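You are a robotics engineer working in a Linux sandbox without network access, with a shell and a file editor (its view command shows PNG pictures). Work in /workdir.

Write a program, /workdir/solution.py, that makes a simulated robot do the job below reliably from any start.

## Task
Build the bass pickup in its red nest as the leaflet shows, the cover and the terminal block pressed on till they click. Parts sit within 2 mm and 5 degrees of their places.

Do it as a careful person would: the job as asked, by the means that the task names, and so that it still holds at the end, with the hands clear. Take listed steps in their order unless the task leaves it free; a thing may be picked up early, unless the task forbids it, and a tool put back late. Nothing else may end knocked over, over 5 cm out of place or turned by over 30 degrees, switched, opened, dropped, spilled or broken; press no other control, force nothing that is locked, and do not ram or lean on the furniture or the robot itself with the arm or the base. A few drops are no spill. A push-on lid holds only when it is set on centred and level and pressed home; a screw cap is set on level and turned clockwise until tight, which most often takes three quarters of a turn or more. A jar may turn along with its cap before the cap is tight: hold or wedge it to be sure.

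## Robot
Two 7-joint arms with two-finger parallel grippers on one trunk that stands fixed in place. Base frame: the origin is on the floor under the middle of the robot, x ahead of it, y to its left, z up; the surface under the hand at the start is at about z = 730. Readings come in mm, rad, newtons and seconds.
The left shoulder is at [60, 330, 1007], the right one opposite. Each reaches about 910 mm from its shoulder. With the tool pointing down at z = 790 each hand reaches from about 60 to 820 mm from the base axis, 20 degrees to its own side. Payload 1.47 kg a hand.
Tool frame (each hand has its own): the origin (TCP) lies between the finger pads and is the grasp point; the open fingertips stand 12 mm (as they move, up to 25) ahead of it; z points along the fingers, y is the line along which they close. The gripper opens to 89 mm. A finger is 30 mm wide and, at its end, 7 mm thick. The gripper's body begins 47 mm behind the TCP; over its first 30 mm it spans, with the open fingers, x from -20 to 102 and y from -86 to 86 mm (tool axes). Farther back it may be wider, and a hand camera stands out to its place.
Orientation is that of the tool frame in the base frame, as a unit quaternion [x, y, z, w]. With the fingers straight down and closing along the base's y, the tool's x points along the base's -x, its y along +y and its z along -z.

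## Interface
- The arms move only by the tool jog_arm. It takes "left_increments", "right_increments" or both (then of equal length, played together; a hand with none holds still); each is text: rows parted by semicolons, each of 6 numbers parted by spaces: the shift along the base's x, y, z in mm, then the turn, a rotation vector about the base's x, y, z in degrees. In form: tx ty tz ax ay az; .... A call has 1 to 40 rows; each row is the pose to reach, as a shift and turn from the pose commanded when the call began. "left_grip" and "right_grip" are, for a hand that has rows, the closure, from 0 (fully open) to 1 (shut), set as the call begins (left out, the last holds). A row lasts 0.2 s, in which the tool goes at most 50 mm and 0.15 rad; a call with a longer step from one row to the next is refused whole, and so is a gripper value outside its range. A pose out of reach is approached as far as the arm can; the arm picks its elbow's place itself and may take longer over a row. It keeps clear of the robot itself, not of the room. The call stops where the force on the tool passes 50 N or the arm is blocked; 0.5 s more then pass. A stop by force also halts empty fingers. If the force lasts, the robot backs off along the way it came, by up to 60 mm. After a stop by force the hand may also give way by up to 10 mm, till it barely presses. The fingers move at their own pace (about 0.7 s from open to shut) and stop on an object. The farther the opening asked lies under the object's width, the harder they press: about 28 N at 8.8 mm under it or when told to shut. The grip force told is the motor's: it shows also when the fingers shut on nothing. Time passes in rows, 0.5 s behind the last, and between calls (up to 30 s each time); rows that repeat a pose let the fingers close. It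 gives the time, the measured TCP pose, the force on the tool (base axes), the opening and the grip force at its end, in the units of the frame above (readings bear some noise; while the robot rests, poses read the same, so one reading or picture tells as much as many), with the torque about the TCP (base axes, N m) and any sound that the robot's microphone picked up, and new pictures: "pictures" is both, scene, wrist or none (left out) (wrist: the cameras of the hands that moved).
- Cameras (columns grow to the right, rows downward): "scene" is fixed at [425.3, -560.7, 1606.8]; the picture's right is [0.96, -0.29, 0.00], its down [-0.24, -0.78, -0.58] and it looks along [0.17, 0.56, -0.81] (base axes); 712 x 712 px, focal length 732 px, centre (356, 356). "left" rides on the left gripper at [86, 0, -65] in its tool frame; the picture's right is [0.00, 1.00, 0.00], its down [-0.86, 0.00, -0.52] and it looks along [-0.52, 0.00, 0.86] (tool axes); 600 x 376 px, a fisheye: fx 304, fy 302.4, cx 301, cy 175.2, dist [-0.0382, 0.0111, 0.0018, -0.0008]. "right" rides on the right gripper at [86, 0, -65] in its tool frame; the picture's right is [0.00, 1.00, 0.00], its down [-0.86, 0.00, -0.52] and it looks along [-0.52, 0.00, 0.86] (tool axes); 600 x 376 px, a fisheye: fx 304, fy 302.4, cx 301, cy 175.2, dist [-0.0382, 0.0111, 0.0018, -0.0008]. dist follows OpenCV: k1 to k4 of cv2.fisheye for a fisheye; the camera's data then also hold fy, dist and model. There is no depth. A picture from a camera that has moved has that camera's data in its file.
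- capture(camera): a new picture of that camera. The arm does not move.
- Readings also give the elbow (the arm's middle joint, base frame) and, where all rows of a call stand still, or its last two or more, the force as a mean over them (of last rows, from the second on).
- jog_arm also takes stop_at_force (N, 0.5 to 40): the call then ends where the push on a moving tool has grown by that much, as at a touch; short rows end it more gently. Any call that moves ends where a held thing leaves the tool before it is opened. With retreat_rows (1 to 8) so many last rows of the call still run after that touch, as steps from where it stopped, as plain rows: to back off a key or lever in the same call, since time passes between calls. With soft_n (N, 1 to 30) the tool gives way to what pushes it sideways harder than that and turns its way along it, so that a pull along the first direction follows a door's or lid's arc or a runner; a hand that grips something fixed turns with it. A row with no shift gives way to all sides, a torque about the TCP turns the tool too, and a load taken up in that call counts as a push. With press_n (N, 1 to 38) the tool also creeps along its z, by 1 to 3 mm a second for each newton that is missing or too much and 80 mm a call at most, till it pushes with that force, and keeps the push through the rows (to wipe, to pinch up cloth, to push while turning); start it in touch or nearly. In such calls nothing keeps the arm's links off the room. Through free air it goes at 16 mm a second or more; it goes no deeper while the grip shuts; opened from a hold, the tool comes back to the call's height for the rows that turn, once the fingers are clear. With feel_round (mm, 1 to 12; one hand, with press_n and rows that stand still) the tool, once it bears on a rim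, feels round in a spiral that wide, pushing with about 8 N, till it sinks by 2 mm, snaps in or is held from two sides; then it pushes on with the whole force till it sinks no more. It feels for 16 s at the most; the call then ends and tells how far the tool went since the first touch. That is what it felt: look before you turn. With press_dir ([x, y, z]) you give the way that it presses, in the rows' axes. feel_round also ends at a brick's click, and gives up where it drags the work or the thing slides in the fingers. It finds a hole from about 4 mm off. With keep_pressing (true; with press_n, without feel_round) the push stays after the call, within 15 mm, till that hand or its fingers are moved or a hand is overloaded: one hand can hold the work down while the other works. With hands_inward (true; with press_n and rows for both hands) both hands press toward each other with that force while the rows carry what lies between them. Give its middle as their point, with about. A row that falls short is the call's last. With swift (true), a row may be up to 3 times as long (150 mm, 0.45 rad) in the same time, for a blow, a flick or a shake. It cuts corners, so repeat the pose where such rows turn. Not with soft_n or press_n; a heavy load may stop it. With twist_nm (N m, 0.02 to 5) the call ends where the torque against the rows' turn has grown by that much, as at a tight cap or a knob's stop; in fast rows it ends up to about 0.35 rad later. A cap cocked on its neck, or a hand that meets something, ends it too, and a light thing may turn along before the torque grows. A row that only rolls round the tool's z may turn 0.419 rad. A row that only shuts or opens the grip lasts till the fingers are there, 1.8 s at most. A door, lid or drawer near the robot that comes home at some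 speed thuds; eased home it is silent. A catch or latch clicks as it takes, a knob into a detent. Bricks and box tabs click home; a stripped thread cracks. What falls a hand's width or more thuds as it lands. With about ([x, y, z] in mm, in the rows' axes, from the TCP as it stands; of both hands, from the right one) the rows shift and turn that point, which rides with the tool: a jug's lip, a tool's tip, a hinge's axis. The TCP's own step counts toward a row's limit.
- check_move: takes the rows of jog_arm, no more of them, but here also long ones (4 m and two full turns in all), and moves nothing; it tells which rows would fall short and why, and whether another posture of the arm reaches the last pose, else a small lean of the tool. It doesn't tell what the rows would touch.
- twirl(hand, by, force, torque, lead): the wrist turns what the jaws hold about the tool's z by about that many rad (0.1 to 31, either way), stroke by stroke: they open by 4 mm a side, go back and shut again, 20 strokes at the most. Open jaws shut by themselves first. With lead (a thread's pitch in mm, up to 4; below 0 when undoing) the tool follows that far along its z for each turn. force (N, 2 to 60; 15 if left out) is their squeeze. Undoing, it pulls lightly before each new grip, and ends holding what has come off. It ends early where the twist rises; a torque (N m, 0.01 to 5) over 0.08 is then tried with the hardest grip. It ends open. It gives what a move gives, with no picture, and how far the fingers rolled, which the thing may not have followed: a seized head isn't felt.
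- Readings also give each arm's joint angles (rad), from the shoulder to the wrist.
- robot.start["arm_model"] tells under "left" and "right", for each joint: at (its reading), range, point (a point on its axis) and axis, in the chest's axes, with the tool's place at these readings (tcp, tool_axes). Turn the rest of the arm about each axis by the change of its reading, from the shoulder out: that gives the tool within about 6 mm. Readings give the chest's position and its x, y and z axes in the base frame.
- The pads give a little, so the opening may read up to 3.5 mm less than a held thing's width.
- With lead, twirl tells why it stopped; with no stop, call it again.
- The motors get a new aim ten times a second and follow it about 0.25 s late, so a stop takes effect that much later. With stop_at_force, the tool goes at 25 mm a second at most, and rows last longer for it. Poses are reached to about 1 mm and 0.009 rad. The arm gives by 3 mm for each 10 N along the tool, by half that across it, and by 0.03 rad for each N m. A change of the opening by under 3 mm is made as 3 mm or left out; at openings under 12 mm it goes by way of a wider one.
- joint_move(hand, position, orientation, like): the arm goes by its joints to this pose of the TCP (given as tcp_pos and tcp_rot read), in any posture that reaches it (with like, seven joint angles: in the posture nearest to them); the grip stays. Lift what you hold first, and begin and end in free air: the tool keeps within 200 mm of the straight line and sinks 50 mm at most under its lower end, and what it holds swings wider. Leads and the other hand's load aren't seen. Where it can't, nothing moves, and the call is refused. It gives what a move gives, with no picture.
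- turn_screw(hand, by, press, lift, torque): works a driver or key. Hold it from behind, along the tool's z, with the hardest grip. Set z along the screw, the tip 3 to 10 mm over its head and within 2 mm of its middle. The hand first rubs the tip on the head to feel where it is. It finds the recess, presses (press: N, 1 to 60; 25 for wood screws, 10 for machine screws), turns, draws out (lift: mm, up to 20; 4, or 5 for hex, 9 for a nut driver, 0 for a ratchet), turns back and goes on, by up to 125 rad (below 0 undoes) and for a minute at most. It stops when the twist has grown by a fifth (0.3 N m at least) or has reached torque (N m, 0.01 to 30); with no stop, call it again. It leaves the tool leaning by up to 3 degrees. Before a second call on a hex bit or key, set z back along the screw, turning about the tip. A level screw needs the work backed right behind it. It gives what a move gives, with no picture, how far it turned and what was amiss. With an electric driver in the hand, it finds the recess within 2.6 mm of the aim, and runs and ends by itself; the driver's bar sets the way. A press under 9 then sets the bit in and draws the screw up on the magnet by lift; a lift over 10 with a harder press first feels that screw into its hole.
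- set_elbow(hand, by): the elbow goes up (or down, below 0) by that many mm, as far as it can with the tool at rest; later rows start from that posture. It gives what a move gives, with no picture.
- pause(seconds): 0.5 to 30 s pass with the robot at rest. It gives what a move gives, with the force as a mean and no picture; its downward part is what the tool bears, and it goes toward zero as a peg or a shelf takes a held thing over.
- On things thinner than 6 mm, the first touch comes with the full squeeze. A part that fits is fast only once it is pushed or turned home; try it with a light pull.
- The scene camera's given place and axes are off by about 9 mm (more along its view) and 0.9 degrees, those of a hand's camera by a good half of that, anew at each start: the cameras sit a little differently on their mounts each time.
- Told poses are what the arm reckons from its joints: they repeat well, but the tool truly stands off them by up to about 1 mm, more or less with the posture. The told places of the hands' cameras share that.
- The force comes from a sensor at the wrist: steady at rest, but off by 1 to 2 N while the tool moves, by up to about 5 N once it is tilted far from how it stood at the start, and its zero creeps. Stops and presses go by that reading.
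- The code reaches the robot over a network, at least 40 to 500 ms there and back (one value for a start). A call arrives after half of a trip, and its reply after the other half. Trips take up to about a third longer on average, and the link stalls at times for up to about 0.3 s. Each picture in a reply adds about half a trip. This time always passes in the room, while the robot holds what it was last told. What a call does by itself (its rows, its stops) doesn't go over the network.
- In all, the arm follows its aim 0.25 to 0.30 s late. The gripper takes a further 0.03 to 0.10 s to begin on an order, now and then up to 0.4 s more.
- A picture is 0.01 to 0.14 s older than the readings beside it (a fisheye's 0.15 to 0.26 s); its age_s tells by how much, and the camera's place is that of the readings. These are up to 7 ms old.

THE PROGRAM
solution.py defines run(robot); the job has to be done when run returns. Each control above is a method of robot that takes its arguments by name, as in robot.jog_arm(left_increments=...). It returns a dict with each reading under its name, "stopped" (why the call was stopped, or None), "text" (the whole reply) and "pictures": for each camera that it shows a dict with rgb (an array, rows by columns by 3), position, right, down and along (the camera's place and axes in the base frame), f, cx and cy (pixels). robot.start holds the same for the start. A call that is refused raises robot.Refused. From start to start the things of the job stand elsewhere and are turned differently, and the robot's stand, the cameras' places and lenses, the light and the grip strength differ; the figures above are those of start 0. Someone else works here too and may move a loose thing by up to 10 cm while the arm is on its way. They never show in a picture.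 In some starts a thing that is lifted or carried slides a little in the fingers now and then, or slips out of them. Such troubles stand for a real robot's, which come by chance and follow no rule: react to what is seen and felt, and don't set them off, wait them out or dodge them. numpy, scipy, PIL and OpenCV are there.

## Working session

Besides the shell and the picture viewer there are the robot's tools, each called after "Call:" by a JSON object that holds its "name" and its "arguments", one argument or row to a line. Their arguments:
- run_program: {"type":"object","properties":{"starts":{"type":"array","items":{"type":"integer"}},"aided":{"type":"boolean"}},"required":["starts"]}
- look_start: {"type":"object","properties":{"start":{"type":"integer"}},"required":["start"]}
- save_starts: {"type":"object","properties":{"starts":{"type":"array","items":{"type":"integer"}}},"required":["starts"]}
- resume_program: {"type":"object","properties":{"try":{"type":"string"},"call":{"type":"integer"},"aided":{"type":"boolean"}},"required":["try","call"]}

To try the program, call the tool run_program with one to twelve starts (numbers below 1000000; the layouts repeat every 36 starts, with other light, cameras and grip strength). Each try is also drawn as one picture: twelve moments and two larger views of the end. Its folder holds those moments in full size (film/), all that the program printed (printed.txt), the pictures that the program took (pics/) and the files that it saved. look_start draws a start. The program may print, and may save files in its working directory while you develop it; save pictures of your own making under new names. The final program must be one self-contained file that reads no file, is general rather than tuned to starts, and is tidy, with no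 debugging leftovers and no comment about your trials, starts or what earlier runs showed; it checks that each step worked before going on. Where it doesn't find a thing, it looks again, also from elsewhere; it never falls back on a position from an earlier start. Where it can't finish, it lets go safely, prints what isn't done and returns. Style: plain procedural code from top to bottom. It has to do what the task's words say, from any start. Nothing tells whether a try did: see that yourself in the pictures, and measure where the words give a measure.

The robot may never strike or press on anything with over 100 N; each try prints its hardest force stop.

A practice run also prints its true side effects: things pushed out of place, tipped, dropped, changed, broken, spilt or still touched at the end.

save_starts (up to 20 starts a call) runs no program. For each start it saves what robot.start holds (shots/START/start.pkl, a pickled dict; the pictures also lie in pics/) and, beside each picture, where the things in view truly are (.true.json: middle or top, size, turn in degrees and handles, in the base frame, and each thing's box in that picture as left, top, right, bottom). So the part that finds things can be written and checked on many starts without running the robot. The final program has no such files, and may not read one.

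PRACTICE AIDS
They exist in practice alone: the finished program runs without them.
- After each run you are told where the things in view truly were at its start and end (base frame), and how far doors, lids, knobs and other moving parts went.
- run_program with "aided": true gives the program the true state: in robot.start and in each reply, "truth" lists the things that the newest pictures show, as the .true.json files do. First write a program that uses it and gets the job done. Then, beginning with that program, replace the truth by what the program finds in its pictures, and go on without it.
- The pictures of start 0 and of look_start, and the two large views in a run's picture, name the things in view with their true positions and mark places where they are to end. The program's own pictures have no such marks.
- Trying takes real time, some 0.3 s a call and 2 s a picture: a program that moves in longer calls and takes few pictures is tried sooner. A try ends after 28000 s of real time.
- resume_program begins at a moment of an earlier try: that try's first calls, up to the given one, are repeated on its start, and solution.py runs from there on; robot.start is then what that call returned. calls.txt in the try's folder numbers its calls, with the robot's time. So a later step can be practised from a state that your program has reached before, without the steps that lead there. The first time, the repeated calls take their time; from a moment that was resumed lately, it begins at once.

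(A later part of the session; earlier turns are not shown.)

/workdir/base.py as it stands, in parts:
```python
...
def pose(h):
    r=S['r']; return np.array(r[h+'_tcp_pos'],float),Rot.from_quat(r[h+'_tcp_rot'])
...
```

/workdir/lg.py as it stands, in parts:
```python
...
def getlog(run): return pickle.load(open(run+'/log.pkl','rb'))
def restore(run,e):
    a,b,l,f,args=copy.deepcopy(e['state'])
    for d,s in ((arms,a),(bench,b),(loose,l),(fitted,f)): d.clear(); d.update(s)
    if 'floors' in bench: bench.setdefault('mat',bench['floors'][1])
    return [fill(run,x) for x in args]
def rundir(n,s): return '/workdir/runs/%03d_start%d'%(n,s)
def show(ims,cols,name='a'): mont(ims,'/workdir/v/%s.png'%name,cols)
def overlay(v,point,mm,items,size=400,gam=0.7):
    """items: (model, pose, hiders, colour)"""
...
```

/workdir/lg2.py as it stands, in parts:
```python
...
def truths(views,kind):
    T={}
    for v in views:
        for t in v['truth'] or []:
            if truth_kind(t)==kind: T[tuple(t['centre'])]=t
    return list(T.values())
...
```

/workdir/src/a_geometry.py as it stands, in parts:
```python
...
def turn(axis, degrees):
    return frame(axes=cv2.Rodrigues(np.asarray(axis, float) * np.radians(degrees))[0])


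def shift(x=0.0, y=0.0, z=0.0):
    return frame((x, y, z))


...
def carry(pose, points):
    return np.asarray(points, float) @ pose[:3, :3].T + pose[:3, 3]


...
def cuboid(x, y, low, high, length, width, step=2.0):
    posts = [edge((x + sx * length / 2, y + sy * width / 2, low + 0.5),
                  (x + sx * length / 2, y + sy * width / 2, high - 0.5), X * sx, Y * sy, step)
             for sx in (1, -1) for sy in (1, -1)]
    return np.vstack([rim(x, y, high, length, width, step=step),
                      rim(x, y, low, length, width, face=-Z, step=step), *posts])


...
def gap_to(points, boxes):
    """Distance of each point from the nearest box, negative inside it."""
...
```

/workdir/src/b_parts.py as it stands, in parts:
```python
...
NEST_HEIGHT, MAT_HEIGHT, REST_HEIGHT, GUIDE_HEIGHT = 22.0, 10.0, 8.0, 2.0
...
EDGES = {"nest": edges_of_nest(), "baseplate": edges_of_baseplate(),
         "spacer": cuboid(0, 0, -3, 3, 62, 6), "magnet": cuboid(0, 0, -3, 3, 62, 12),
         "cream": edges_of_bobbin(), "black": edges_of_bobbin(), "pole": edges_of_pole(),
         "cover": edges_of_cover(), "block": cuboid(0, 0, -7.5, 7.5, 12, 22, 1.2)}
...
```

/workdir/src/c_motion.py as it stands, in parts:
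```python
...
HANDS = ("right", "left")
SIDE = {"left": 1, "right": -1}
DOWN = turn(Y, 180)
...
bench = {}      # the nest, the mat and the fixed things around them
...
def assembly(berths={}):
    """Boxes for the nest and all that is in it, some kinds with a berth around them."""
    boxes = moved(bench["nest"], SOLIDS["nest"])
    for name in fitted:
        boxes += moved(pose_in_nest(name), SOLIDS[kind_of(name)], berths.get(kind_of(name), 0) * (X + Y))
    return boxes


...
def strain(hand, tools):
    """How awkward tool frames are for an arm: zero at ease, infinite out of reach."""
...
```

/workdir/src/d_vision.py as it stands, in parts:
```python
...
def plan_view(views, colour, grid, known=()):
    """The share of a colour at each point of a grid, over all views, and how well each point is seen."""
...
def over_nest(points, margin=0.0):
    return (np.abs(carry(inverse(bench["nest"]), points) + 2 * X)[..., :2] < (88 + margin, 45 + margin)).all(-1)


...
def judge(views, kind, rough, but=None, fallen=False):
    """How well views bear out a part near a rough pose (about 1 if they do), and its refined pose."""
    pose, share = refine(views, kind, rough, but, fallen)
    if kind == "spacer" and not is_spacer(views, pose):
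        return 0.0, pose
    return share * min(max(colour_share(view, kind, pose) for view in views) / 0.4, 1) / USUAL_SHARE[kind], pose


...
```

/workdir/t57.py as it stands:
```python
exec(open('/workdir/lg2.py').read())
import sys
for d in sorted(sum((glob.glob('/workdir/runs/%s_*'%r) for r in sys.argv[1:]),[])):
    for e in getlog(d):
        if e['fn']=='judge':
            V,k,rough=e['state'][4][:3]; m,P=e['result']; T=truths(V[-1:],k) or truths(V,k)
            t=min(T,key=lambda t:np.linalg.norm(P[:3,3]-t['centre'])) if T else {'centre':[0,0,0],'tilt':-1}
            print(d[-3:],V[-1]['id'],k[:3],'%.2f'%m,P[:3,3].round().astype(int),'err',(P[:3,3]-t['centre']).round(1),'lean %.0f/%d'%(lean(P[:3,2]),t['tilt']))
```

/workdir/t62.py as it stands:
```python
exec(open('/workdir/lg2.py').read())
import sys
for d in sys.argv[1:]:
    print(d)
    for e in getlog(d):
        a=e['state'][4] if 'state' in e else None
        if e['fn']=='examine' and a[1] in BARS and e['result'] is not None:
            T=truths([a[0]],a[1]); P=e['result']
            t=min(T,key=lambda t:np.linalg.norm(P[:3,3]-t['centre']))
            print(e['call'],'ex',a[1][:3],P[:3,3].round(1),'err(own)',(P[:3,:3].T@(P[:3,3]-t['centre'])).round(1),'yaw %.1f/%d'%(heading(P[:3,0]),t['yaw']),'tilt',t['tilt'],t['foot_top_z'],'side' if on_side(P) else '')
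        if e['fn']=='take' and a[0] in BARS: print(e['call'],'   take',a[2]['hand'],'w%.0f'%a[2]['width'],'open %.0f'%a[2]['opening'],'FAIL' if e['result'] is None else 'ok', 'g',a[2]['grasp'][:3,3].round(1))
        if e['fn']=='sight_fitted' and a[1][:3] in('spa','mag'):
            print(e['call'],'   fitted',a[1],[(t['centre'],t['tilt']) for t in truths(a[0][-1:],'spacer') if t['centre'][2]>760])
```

View /workdir/runs/025_start220/film.png

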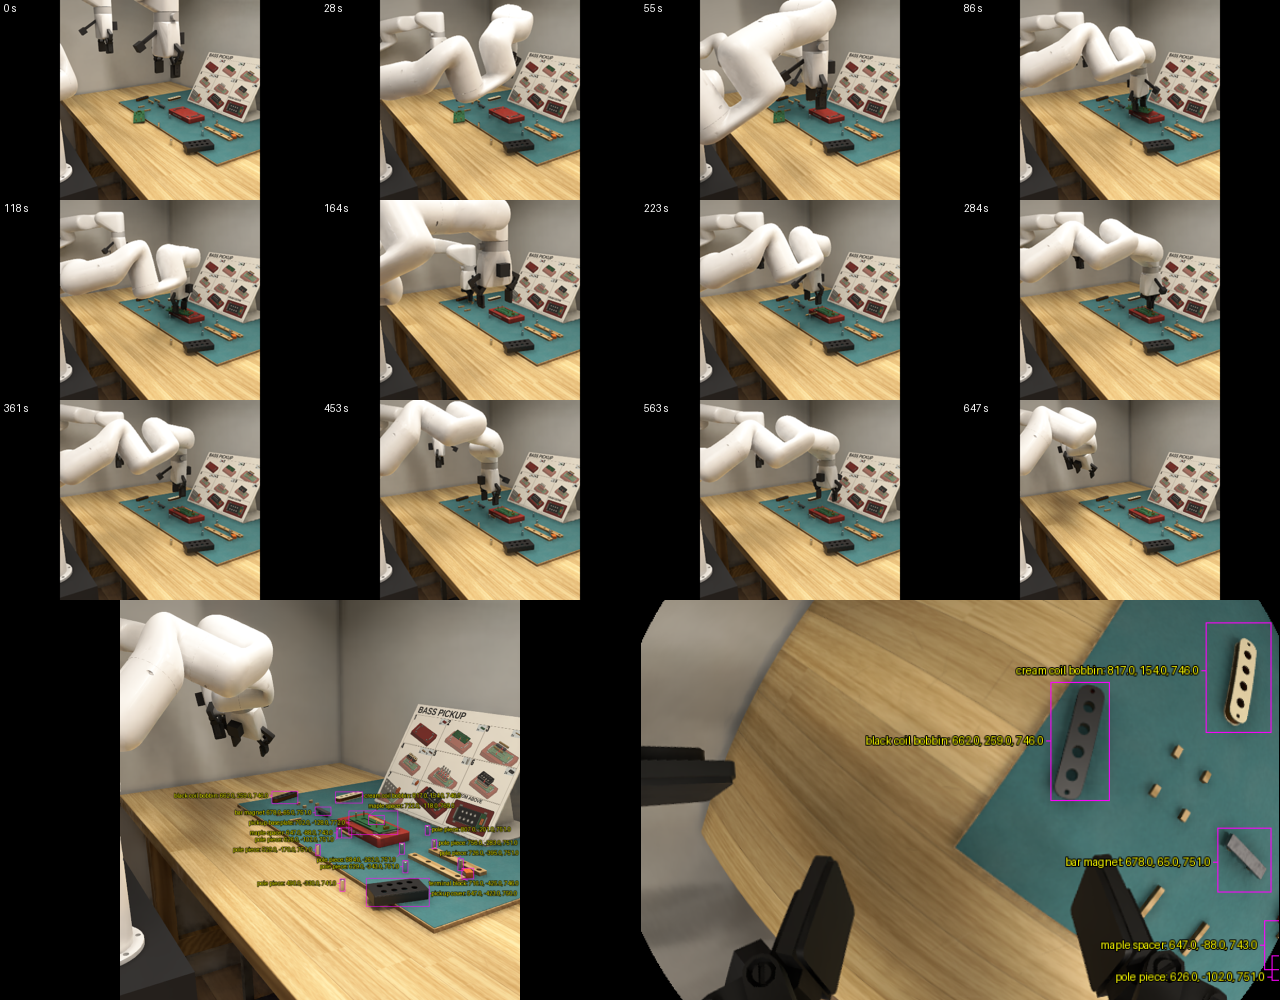

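```bash
cd /workdir; cat > t63.py <<'E'
exec(open('/workdir/lg2.py').read())
def wire(b): return (cuboid(0,0,-b[1][2],b[1][2],2*b[1][0],2*b[1][1]),b[0],None,(0,0,255))
ims=[]
def add(s,calls,mm=70,fn='examine',guess=False):
    d=rundir(25,s)
    for e in getlog(d):
        if e['fn']==fn and e['call'] in calls:
            v,k,g=restore(d,e)[:3]; P=e['result']; P=P[1] if fn=='judge' else P
            if P is None or guess: P=g
            for w in (v if isinstance(v,list) else [v]): ims.append(overlay(w,P[:3,3],mm,[(EDGES[k],P,[],(0,255,255))]+[wire(b) for b in bench['racks'] if np.linalg.norm(b[0][:2,3]-P[:2,3])<100],300))
            if fn=='examine': print(s,e['call'],'guess merit %.2f'%judge([v],k,g,g)[0])
add(220,[156]); add(220,[156],guess=True); add(220,[130],50); add(220,[143],50)
for s,k in((217,'magnet'),(222,'spacer')):
    c=[e['call'] for e in getlog(rundir(25,s)) if e['fn']=='examine' and e['state'][4][1]==k and (e['result'] is None or np.linalg.norm((e['result']-e['state'][4][2])[:3,3])>12)]
    add(s,[c[-3]],50,guess=True); add(s,[c[-3]],70)
for e in getlog(rundir(25,220)):
    if e['fn']=='candidates' and e['call'] in(156,157): print(e['call'],[(round(s,2),p[:3,3].round().astype(int).tolist()) for s,p in e['result']][:5])
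show(ims,4)
E
python3 t63.py
```

```text
220 156 guess merit 0.00
220 156 guess merit 0.00
220 130 guess merit 0.95
220 143 guess merit 1.26
217 177 guess merit 0.51
217 177 guess merit 0.51
222 396 guess merit 0.00
222 396 guess merit 0.00
156 [(0.55, [590, 40, 751])]
157 [(0.93, [648, -87, 743]), (0.61, [581, 56, 743]), (0.86, [654, -73, 765]), (0.63, [588, 125, 743]), (0.55, [728, -124, 770])]
```

View /workdir/v/a.png

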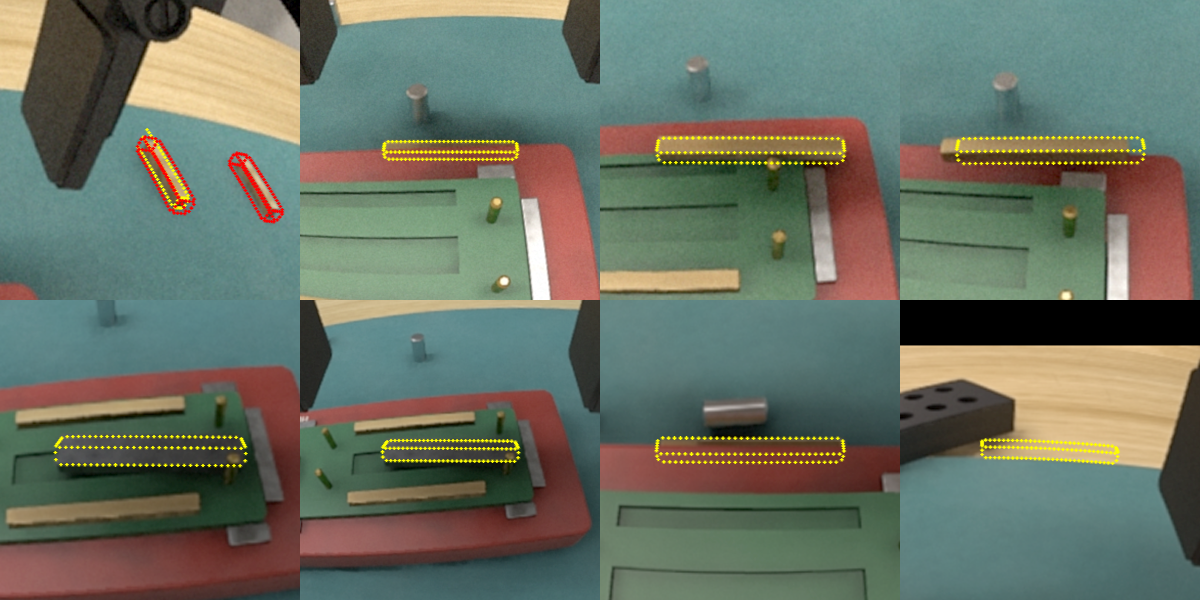

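```bash
cd /workdir; awk '$1>500 && $1<900' runs/025_start222/log.txt | grep -v "sight_seat\|search_near" | cut -c1-150 | head -60; python3 t62.py runs/025_start222 | tail -32 | head -12; python3 t57.py 025 | awk '{print}' | cut -c1-90 | awk '!s[$1 $3 $5 $6 $7]++' | head -70
```

```text
 515.9 c216 judge spacer [597.45 -16.62 742.63   0.     0.    90.52] 0.97
 518.6 c217 examine spacer #217 [597.91 -16.83 742.63] d[ 0.46 -0.2   0.  ] lean 0
 522.1 c219 lower touch left [ 0.16 -0.25 25.19] F [0.  0.2 0.7]
 523.1 c220 feel_top 15.2
 526.9 c223 lower free left [-0.5  -0.25  0.35] F [0.4 0.1 0.4]
 528.4 c224 set_opening shut to 0.0
 531.4 c226 take spacer left tilt -0 cost 4.7 drop 0.0 open 72 seat False w 72.1 FAILED
 546.1 c229 judge spacer [598.08 -16.57 741.4   -1.12  -1.08  90.12] 1.11
 555.1 c231 examine spacer #231 [598.47 -16.94 741.41] d[ 0.39 -0.38  0.01] lean 1
 559.9 c233 lower touch left [ 0.32 -0.2  14.55] F [-0.3  0.5  0.3]
 560.9 c234 feel_top 4.6
 565.3 c237 lower free left [-0.38  0.   -0.35] F [-0.7  0.5  0. ]
 567.1 c238 set_opening shut to 0.0
 570.6 c240 take spacer right tilt -0 cost 4.9 drop 0.0 open 72 seat False w 71.6 FAILED
 583.6 c244 judge spacer [607.23 -11.56 728.62 -23.15 -23.4   88.87] 0.86
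 583.6 c244 plan spacer 2 NONE at [607.23 -11.56 728.62 -23.15 -23.4   88.87]
 586.8 c245 examine spacer #245 NONE
 601.7 c248 judge spacer [598.95 -13.44 741.63  -1.55  -1.78  91.17] 1.05
 604.5 c249 examine spacer #249 [488.79  13.02 750.63] d[-110.16   26.46    9.01] lean 0
 619.3 c252 judge spacer [598.82 -13.73 742.63   0.     0.    91.19] 1.01
 622.1 c253 examine spacer #253 [488.39  12.4  750.63] d[-110.43   26.13    8.  ] lean 0
 637.0 c256 judge spacer [598.52 -13.76 742.63   0.     0.    91.38] 0.93
 639.9 c257 examine spacer #257 [488.86  12.47 750.63] d[-109.66   26.23    8.  ] lean 0
 654.8 c260 judge spacer [598.6  -13.36 742.63   0.     0.    90.52] 1.01
 657.7 c261 examine spacer #261 [488.    12.35 750.63] d[-110.6   25.7    8. ] lean 0
 672.6 c264 judge spacer [598.75 -13.37 742.63   0.     0.    90.46] 0.96
 675.4 c265 examine spacer #265 [488.67  12.36 750.63] d[-110.08   25.73    8.  ] lean 0
 690.3 c268 judge spacer [598.52 -13.69 742.63   0.     0.    90.78] 0.92
 707.1 c272 judge spacer [677.44 -29.58 761.96   2.76   2.18  89.92] 0.00
 721.6 c275 judge spacer [612.87 -80.01 761.44  10.62   6.4   88.94] 0.00
 739.7 c279 judge spacer [677.4    6.04 760.67  -1.06  -1.89  90.25] 0.00
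 751.7 c281 judge spacer [677.63 -24.33 762.15   0.91   0.73  89.61] 0.85
 754.5 c282 examine spacer #282 NONE
 768.6 c285 judge spacer [677.12 -30.4  761.01   0.9    1.89  89.71] 0.00
 780.1 c287 judge spacer [677.42 -14.38 761.55   1.27   0.14  90.17] 0.00
 794.8 c290 judge spacer [613.84 -90.8  764.22  29.93  28.79  87.5 ] 0.00
 806.1 c292 judge spacer [611.96 -79.66 761.31  24.4   24.01  88.33] 0.00
 821.7 c296 judge spacer [661.15  27.83 772.87 -14.15  68.95  63.67] 0.53
 830.1 c298 examine spacer #298 NONE
 844.4 c301 judge spacer [677.04 -44.66 761.5    2.31   2.12  89.6 ] 0.00
 855.5 c303 judge spacer [677.27 -16.48 761.39   3.18   1.76  90.24] 1.09
 857.9 c304 examine spacer #304 NONE
 871.8 c307 judge spacer [677.48 -29.27 761.24   0.05   0.5   89.88] 0.00
 883.7 c309 judge spacer [677.17 -36.53 760.65   0.66   0.46  89.84] 0.00
 898.3 c312 judge spacer [613.84 -87.1  764.32  26.97  26.32  87.53] 0.00
runs/025_start222
45 ex spa [657.4 265.7 750.6] err(own) [-0.3  0.6 -0.4] yaw 91.6/-89 tilt 0 [748.0, 754.0] 
53    take left w6 open 16 ok g [-0.   0.  24.5]
62 ex spa [669.8  17.5 769. ] err(own) [ 0.5  0.1 -1. ] yaw 87.2/-94 tilt 90 [767.0, 773.0] 
70    take left w62 open 72 ok g [-0.  -0.  19.3]
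78 ex spa [528.3   0.4 742.6] err(own) [-0.7  0.4 -0.4] yaw 0.1/180 tilt 90 [740.0, 745.0] 
86    take right w6 open 16 ok g [-0.   0.  24.5]
96 ex spa [529.    1.1 742.6] err(own) [-0.  -0.4 -1.1] yaw 0.5/-180 tilt 90 [740.0, 745.0] side
104    take left w62 open 72 ok g [-0.  19.3 12. ]
112 ex spa [530.2   4.3 742.6] err(own) [-0.8 -0.7 -0.4] yaw 2.5/-178 tilt 180 [740.0, 746.0] 
113 ex spa [530.4   4.4 742.6] err(own) [-0.6 -0.6 -0.4] yaw 2.0/-178 tilt 180 [740.0, 746.0] 
121    take right w6 open 16 ok g [-0.   0.  24.5]
216 30 bas 0.96 [644 -41 756] err [ 2.7  0.4 -6.9] lean 32/32
216 92 spa 0.78 [ 635 -107  754] err [-0.2 -0.4 -0.4] lean 27/26
216 129 spa 1.43 [730 -67 758] err [  6.5  -0.9 -10.3] lean 40/0
216 134 spa 0.90 [689  23 758] err [-0.4 -0.3 -0.1] lean 32/94
216 203 mag 1.14 [700 -32 770] err [-0.2  0.2 -0.7] lean 0/0
216 252 cre 0.97 [766  45 746] err [-0.2  0.1  0.4] lean 0/0
216 282 bla 0.95 [620 -25 746] err [ 0.5 -0.5  0.4] lean 0/0
217 29 bas 0.37 [581 132 752] err [ 40.6 -24.   -7.3] lean 23/23
217 31 bas 0.28 [586 128 754] err [ 46.3 -28.   -4.9] lean 9/23
217 34 bas 0.94 [541 158 752] err [ 1.2  2.1 -7.4] lean 23/23
217 80 spa 0.99 [667 180 742] err [ 0.3 -0.7 -0.9] lean 16/0
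217 115 spa 0.88 [625 222 753] err [-0.4 -0.3 -0.9] lean 44/20
217 150 mag 1.10 [653 122 770] err [-0.4 -0.8 -1.1] lean 3/0
217 164 mag 0.82 [653 100 773] err [ 0.2 -0.3  1.8] lean 89/0
217 176 mag 0.89 [653 100 772] err [-0.4 -0.2  0.5] lean 38/0
217 180 mag 0.82 [653  99 773] err [ 0.1 -0.6  1.7] lean 90/0
217 184 mag 0.84 [652  99 772] err [-0.6 -0.5  0.8] lean 39/0
217 192 mag 0.00 [631 -37 759] err [ -22.5 -137.   -12.4] lean 66/0
217 219 mag 0.82 [655  99 773] err [ 2.  -1.5  1.9] lean 6/0
217 268 cre 0.45 [713 155 751] err [ 1.7 -0.7  0.2] lean 90/90
217 270 cre 0.63 [711 156 750] err [ 0.4 -0.2 -1.5] lean 90/90
217 331 bla 0.52 [659 195 759] err [ 0.1 -0.4 -0.2] lean 16/16
217 347 bla 0.73 [641  83 777] err [ 0.2 -0.3 -0.5] lean 6/0
217 363 bla 0.85 [640  83 778] err [-0.6 -0.2 -0.2] lean 0/0
217 371 bla 0.67 [640  83 782] err [-0.4  0.2  3.9] lean 39/0
217 375 bla 0.71 [641  83 778] err [ 0.5 -0.4  0.5] lean 5/0
217 399 bla 0.78 [640  83 777] err [ 0.1 -0.3 -0.6] lean 3/0
217 431 bla 0.67 [640  82 778] err [ 0.2 -0.5 -0.4] lean 5/0
219 19 bas 1.24 [397 215 733] err [-0.5 -0.3 -7.5] lean 0/0
219 34 bas 0.95 [545  64 754] err [ 1.   0.6 -7.3] lean 11/11
219 67 spa 0.95 [652  91 753] err [ 0.4  0.1 -1.2] lean 24/21
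219 85 spa 1.13 [673 -18 769] err [-0.1 -0.4 -0.3] lean 10/2
219 138 spa 1.06 [642  89 753] err [ 0.   0.4 -0.7] lean 24/22
219 173 mag 0.78 [638  94 743] err [-0.3 -0.5  0. ] lean 0/0
219 206 cre 0.94 [690  16 771] err [ 0.3 -0.2 -0.5] lean 21/21
219 235 bla 0.25 [681  33 796] err [15.6 14.7  5. ] lean 30/1
219 237 bla 0.33 [687  30 769] err [ 21.9  11.8 -22.1] lean 60/1
219 240 bla 0.30 [642   5 790] err [-23.  -13.5  -0.9] lean 62/1
219 242 bla 0.31 [641  -2 789] err [-24.4 -19.6  -2.5] lean 59/1
219 247 bla 0.27 [679  28 792] err [14.3 10.4  1.2] lean 58/1
219 249 bla 0.29 [681  36 793] err [15.6 18.4  2.2] lean 40/1
219 254 bla 0.28 [642  -4 787] err [-22.9 -21.8  -4.3] lean 55/1
219 258 bla 0.27 [645   0 787] err [-19.9 -17.7  -4.5] lean 68/1
219 261 bla 0.24 [642   5 787] err [-22.5 -13.4  -3.8] lean 57/1
219 263 bla 0.27 [680   9 786] err [15.3 -8.5 -4.7] lean 58/1
219 266 bla 0.23 [687  39 788] err [21.8 20.7 -2.6] lean 84/1
219 268 bla 0.26 [684  37 771] err [ 19.1  19.1 -19.9] lean 80/1
219 283 bla 0.21 [680  28 793] err [15.2  9.8  1.7] lean 82/1
219 285 bla 0.20 [691  28 775] err [ 26.   10.5 -16.2] lean 33/1
219 288 bla 0.26 [642   1 788] err [-23.  -17.2  -2.8] lean 55/1
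219 290 bla 0.30 [645   5 793] err [-20.1 -13.1   1.9] lean 89/1
219 295 bla 0.20 [675  32 792] err [10.2 14.2  1.1] lean 70/1
219 299 bla 0.21 [687  45 786] err [21.8 26.5 -5.2] lean 65/1
220 30 bas 1.24 [ 677 -109  767] err [ 0.2 -0.1 -8.4] lean 2/2
220 79 spa 1.23 [643 -89 754] err [ 0.1 -1.2 -1.5] lean 30/115
220 92 spa 0.91 [636 -92 743] err [ 0.2 -0.4  0.1] lean 0/0
220 129 spa 1.15 [677 -82 769] err [-0.2 -0.5 -1. ] lean 1/90
220 142 spa 1.13 [660 -82 763] err [-0.2  6.3 -1.6] lean 10/84
220 155 spa 1.25 [647 -88 742] err [-0.2 -0.1 -1.2] lean 3/90
220 159 spa 1.22 [646 -88 742] err [-0.6 -0.3 -1.5] lean 5/90
220 182 spa 0.00 [ 727 -118  766] err [ 5.   0.4 -2.7] lean 38/53
220 184 spa 0.00 [675 -96 766] err [28.4 -8.  23.5] lean 30/90
220 187 spa 0.00 [ 664 -190  763] err [-57.6 -71.8  -6.2] lean 8/53
220 189 spa 0.00 [ 665 -189  763] err [-56.9 -71.4  -5.7] lean 26/53
220 192 spa 0.00 [690 -75 784] err [-31.7  43.2  14.8] lean 57/53
220 194 spa 0.00 [717 -80 779] err [-5.4 37.9 10.1] lean 90/53
222 29 bas 0.88 [611 200 756] err [ 0.2 -0.4 -8.1] lean 6/5
222 61 spa 1.24 [670  17 769] err [-0.3  0.2 -1. ] lean 5/90
222 135 spa 1.25 [646 215 742] err [-0.6  0.1 -1.5] lean 4/90
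222 202 spa 0.75 [610 -14 765] err [-1.  -0.6  0.3] lean 12/180Traceback (most recent call last):
  File "/workdir/t62.py", line 9, in <module>
    t=min(T,key=lambda t:np.linalg.norm(P[:3,3]-t['centre']))
ValueError: min() iterable argument is empty
```

```bash
cd /workdir; cat > t67.py <<'E'
exec(open('/workdir/lg2.py').read())
for ny in(-127,-77,-27,23,73):
    bench['nest']=shift(652,ny,762)
    for hand in HANDS:
        goals = np.array([shift(x, y * SIDE[hand], 950) @ turn(Z, yaw) @ DOWN for x, y, yaw in product((420, 490, 560), (470, 420, 370, 320), range(0, 360, 15))])
        g=goals[np.argmin(strain(hand, goals) + goals[:, 0, 3] / 150 - np.abs(goals[:, 1, 3]) / 50)]
        print(ny,hand,g[:3,3],end=' | ')
    print()
# crossing in logged takes
R=[]
for d in sorted(glob.glob('/workdir/runs/01[3-9]_*')+glob.glob('/workdir/runs/02*')):
    if not os.path.exists(d+'/log.pkl'): continue
    for e in getlog(d):
        if e['fn']=='take':
            k,P,m=e['state'][4]; s=SIDE[m['hand']]; ny=e['state'][1]['nest'][1,3]
            R.append((round(-s*m['take'][1,3]),round(ny),m['hand'][0],k,d[-12:]))
print(sorted(R,reverse=True)[:14])
E
python3 t67.py
```

```text
-127 right [ 420. -470.  950.] | -127 left [560. 320. 950.] | 
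-77 right [ 420. -470.  950.] | -77 left [560. 470. 950.] | 
-27 right [ 420. -470.  950.] | -27 left [420. 470. 950.] | 
23 right [ 420. -470.  950.] | 23 left [420. 470. 950.] | 
73 right [ 560. -470.  950.] | 73 left [420. 470. 950.] | 
[(215, -27, 'r', 'baseplate', '025_start219'), (196, -127, 'r', 'baseplate', '016_start157'), (195, 73, 'l', 'cover', '016_start159'), (186, -27, 'l', 'pole', '017_start208'), (167, -77, 'r', 'baseplate', '016_start153'), (155, -27, 'r', 'spacer', '018_start219'), (136, -77, 'l', 'spacer', '025_start216'), (127, -76, 'r', 'spacer', '013_start144'), (117, -76, 'r', 'spacer', '013_start144'), (115, -77, 'r', 'magnet', '025_start216'), (114, -28, 'r', 'pole', '016_start154'), (113, -76, 'r', 'spacer', '013_start144'), (113, -76, 'r', 'spacer', '013_start144'), (109, -76, 'r', 'spacer', '013_start144')]
```

```bash
cd /workdir; sed -i 's/product((420, 490, 560), (470, 420, 370, 320)/product((420, 490, 560, 600, 630), (470, 440, 400)/' t67.py; sed -i 's/print(ny,hand,g\[:3,3\]/print(ny,hand,g[:3,3],"%.1f"%strain(hand,g),"%.0f"%elbow_room(hand,g)/' t67.py; python3 t67.py | head -5; grep -h "cpu" runs/01[3-9]*/log.txt runs/02*/log.txt | sed 's/.*elbow (\([0-9.]*\),.*nest \[ *[0-9.]* *\([-0-9.]*\) .*/\1 \2/' | awk '{printf "%d ", $1-$2}' | tr ' ' '\n' | sort -n | tail -5 | tr '\n' ' '
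```

```text
-127 right [ 420. -470.  950.] 0.5 180 | -127 left [630. 440. 950.] 0.2 15 | 
-77 right [ 420. -470.  950.] 0.5 130 | -77 left [560. 470. 950.] 0.1 19 | 
-27 right [ 420. -470.  950.] 0.5 80 | -27 left [420. 470. 950.] 0.5 26 | 
23 right [ 420. -470.  950.] 0.5 30 | 23 left [420. 470. 950.] 0.5 76 | 
73 right [ 560. -470.  950.] 0.0 23 | 73 left [420. 470. 950.] 0.5 126 | 
685 686 686 687 2054 
```

```bash
cd /workdir; cat > t60.py <<'E'
exec(open('/workdir/lg2.py').read())
def so(views,pose):
    strips = carry(pose, [[(x, y, 2) for x in range(-27, 28, 3)] for y in (-1.3, 0, 1.3, -9, 9)])
    share, seen = plan_view(views, "wood", strips)
    line=carry(pose,[(x,0,0) for x in range(-27,28,3)]); line[:,2]=bench['nest'][2,3]-NEST_HEIGHT+4
    return np.mean((share[:3] < 0.4) & (seen[:3] > 0.02)), share[3:].mean(1).max()*(not over_nest(pose[:3,3],15)), np.mean(gap_to(line,bench['racks'])<0), gap_to(pose[None,:3,3],assembly()[:1])[0]
out=[]
for d in sorted(glob.glob('/workdir/runs/01[6-9]_*')+glob.glob('/workdir/runs/02*')):
    if not os.path.exists(d+'/log.pkl'): continue
    for e in getlog(d):
        if e['fn'] in('judge','examine') and e['state'][4][1]=='spacer':
            P=e['result'][1] if e['fn']=='judge' else e['result']
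            if P is None or (e['fn']=='judge' and e['result'][0]<0.5): continue
            V,k,rough=restore(d,e)[:3]; V=V if isinstance(V,list) else [V]
            if not V[0]['truth']: continue
            T=truths(V,'spacer'); err=min([np.linalg.norm(P[:3,3]-t['centre']) for t in T]+[999])
            out.append((d[-12:],e['call'],e['fn'][0],round(err),*[round(float(x),2) for x in so(V,P)]))
good=[o for o in out if o[3]<5]
print(len(good),'good'); 
for k,s in((4,-1),(5,-1),(6,-1),(7,1)): print([(o[0][:3]+o[0][-3:],o[1],o[k]) for o in sorted(good,key=lambda o:s*o[k])[:6]])
seen=set()
for o in out:
    if o[3]>=5 and o[0][:3]>'019' and (o[0],o[3]//3) not in seen: seen.add((o[0],o[3]//3)); print(*o)
E
python3 t60.py
```

```text
299 good
[('025217', 116, 0.21), ('025217', 80, 0.04), ('025222', 248, 0.04), ('025220', 155, 0.02), ('016153', 31, 0.0), ('016153', 44, 0.0)]
[('025222', 96, 0.98), ('025222', 170, 0.97), ('024230', 115, 0.96), ('022243', 120, 0.95), ('024230', 215, 0.95), ('022230', 164, 0.94)]
[('020230', 48, 0.32), ('020230', 49, 0.32), ('023230', 30, 0.32), ('023237', 30, 0.32), ('023243', 30, 0.32), ('024230', 30, 0.32)]
[('025222', 207, 0.88), ('025222', 206, 1.04), ('021233', 116, 2.12), ('021233', 117, 2.17), ('025222', 202, 3.68), ('020243', 85, 4.29)]
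020_start230 29 e 8 0.0 0.0 0.0 205.27
020_start233 121 j 7 0.05 0.0 0.0 7.44
020_start237 67 e 7 0.0 0.0 0.0 2.77
021_start230 83 j 224 0.0 0.99 0.0 147.96
021_start230 84 e 184 0.0 0.99 0.0 214.13
021_start230 89 j 170 0.42 0.0 0.63 122.99
021_start243 158 j 7 0.09 0.0 0.0 11.34
021_start243 159 e 12 0.11 0.0 0.0 13.97
021_start243 164 e 5 0.0 0.0 0.0 11.01
022_start230 53 e 5 0.0 0.0 0.0 2.42
025_start216 129 j 12 0.0 0.0 0.0 -4.19
025_start216 130 e 20 0.14 0.0 0.0 11.78
025_start219 68 e 11 0.0 0.0 0.0 26.16
025_start220 142 j 6 0.05 0.0 0.0 1.24
025_start220 156 e 149 0.04 0.21 0.0 111.59
025_start222 244 j 17 0.0 0.0 0.0 11.01
025_start222 249 e 114 0.0 0.99 0.0 118.55
025_start222 257 e 113 0.0 0.99 0.0 118.48
025_start222 281 j 11 0.0 0.0 0.0 0.52
025_start222 296 j 46 0.14 0.0 0.0 11.24
025_start222 303 j 8 0.04 0.0 0.0 -0.24
```

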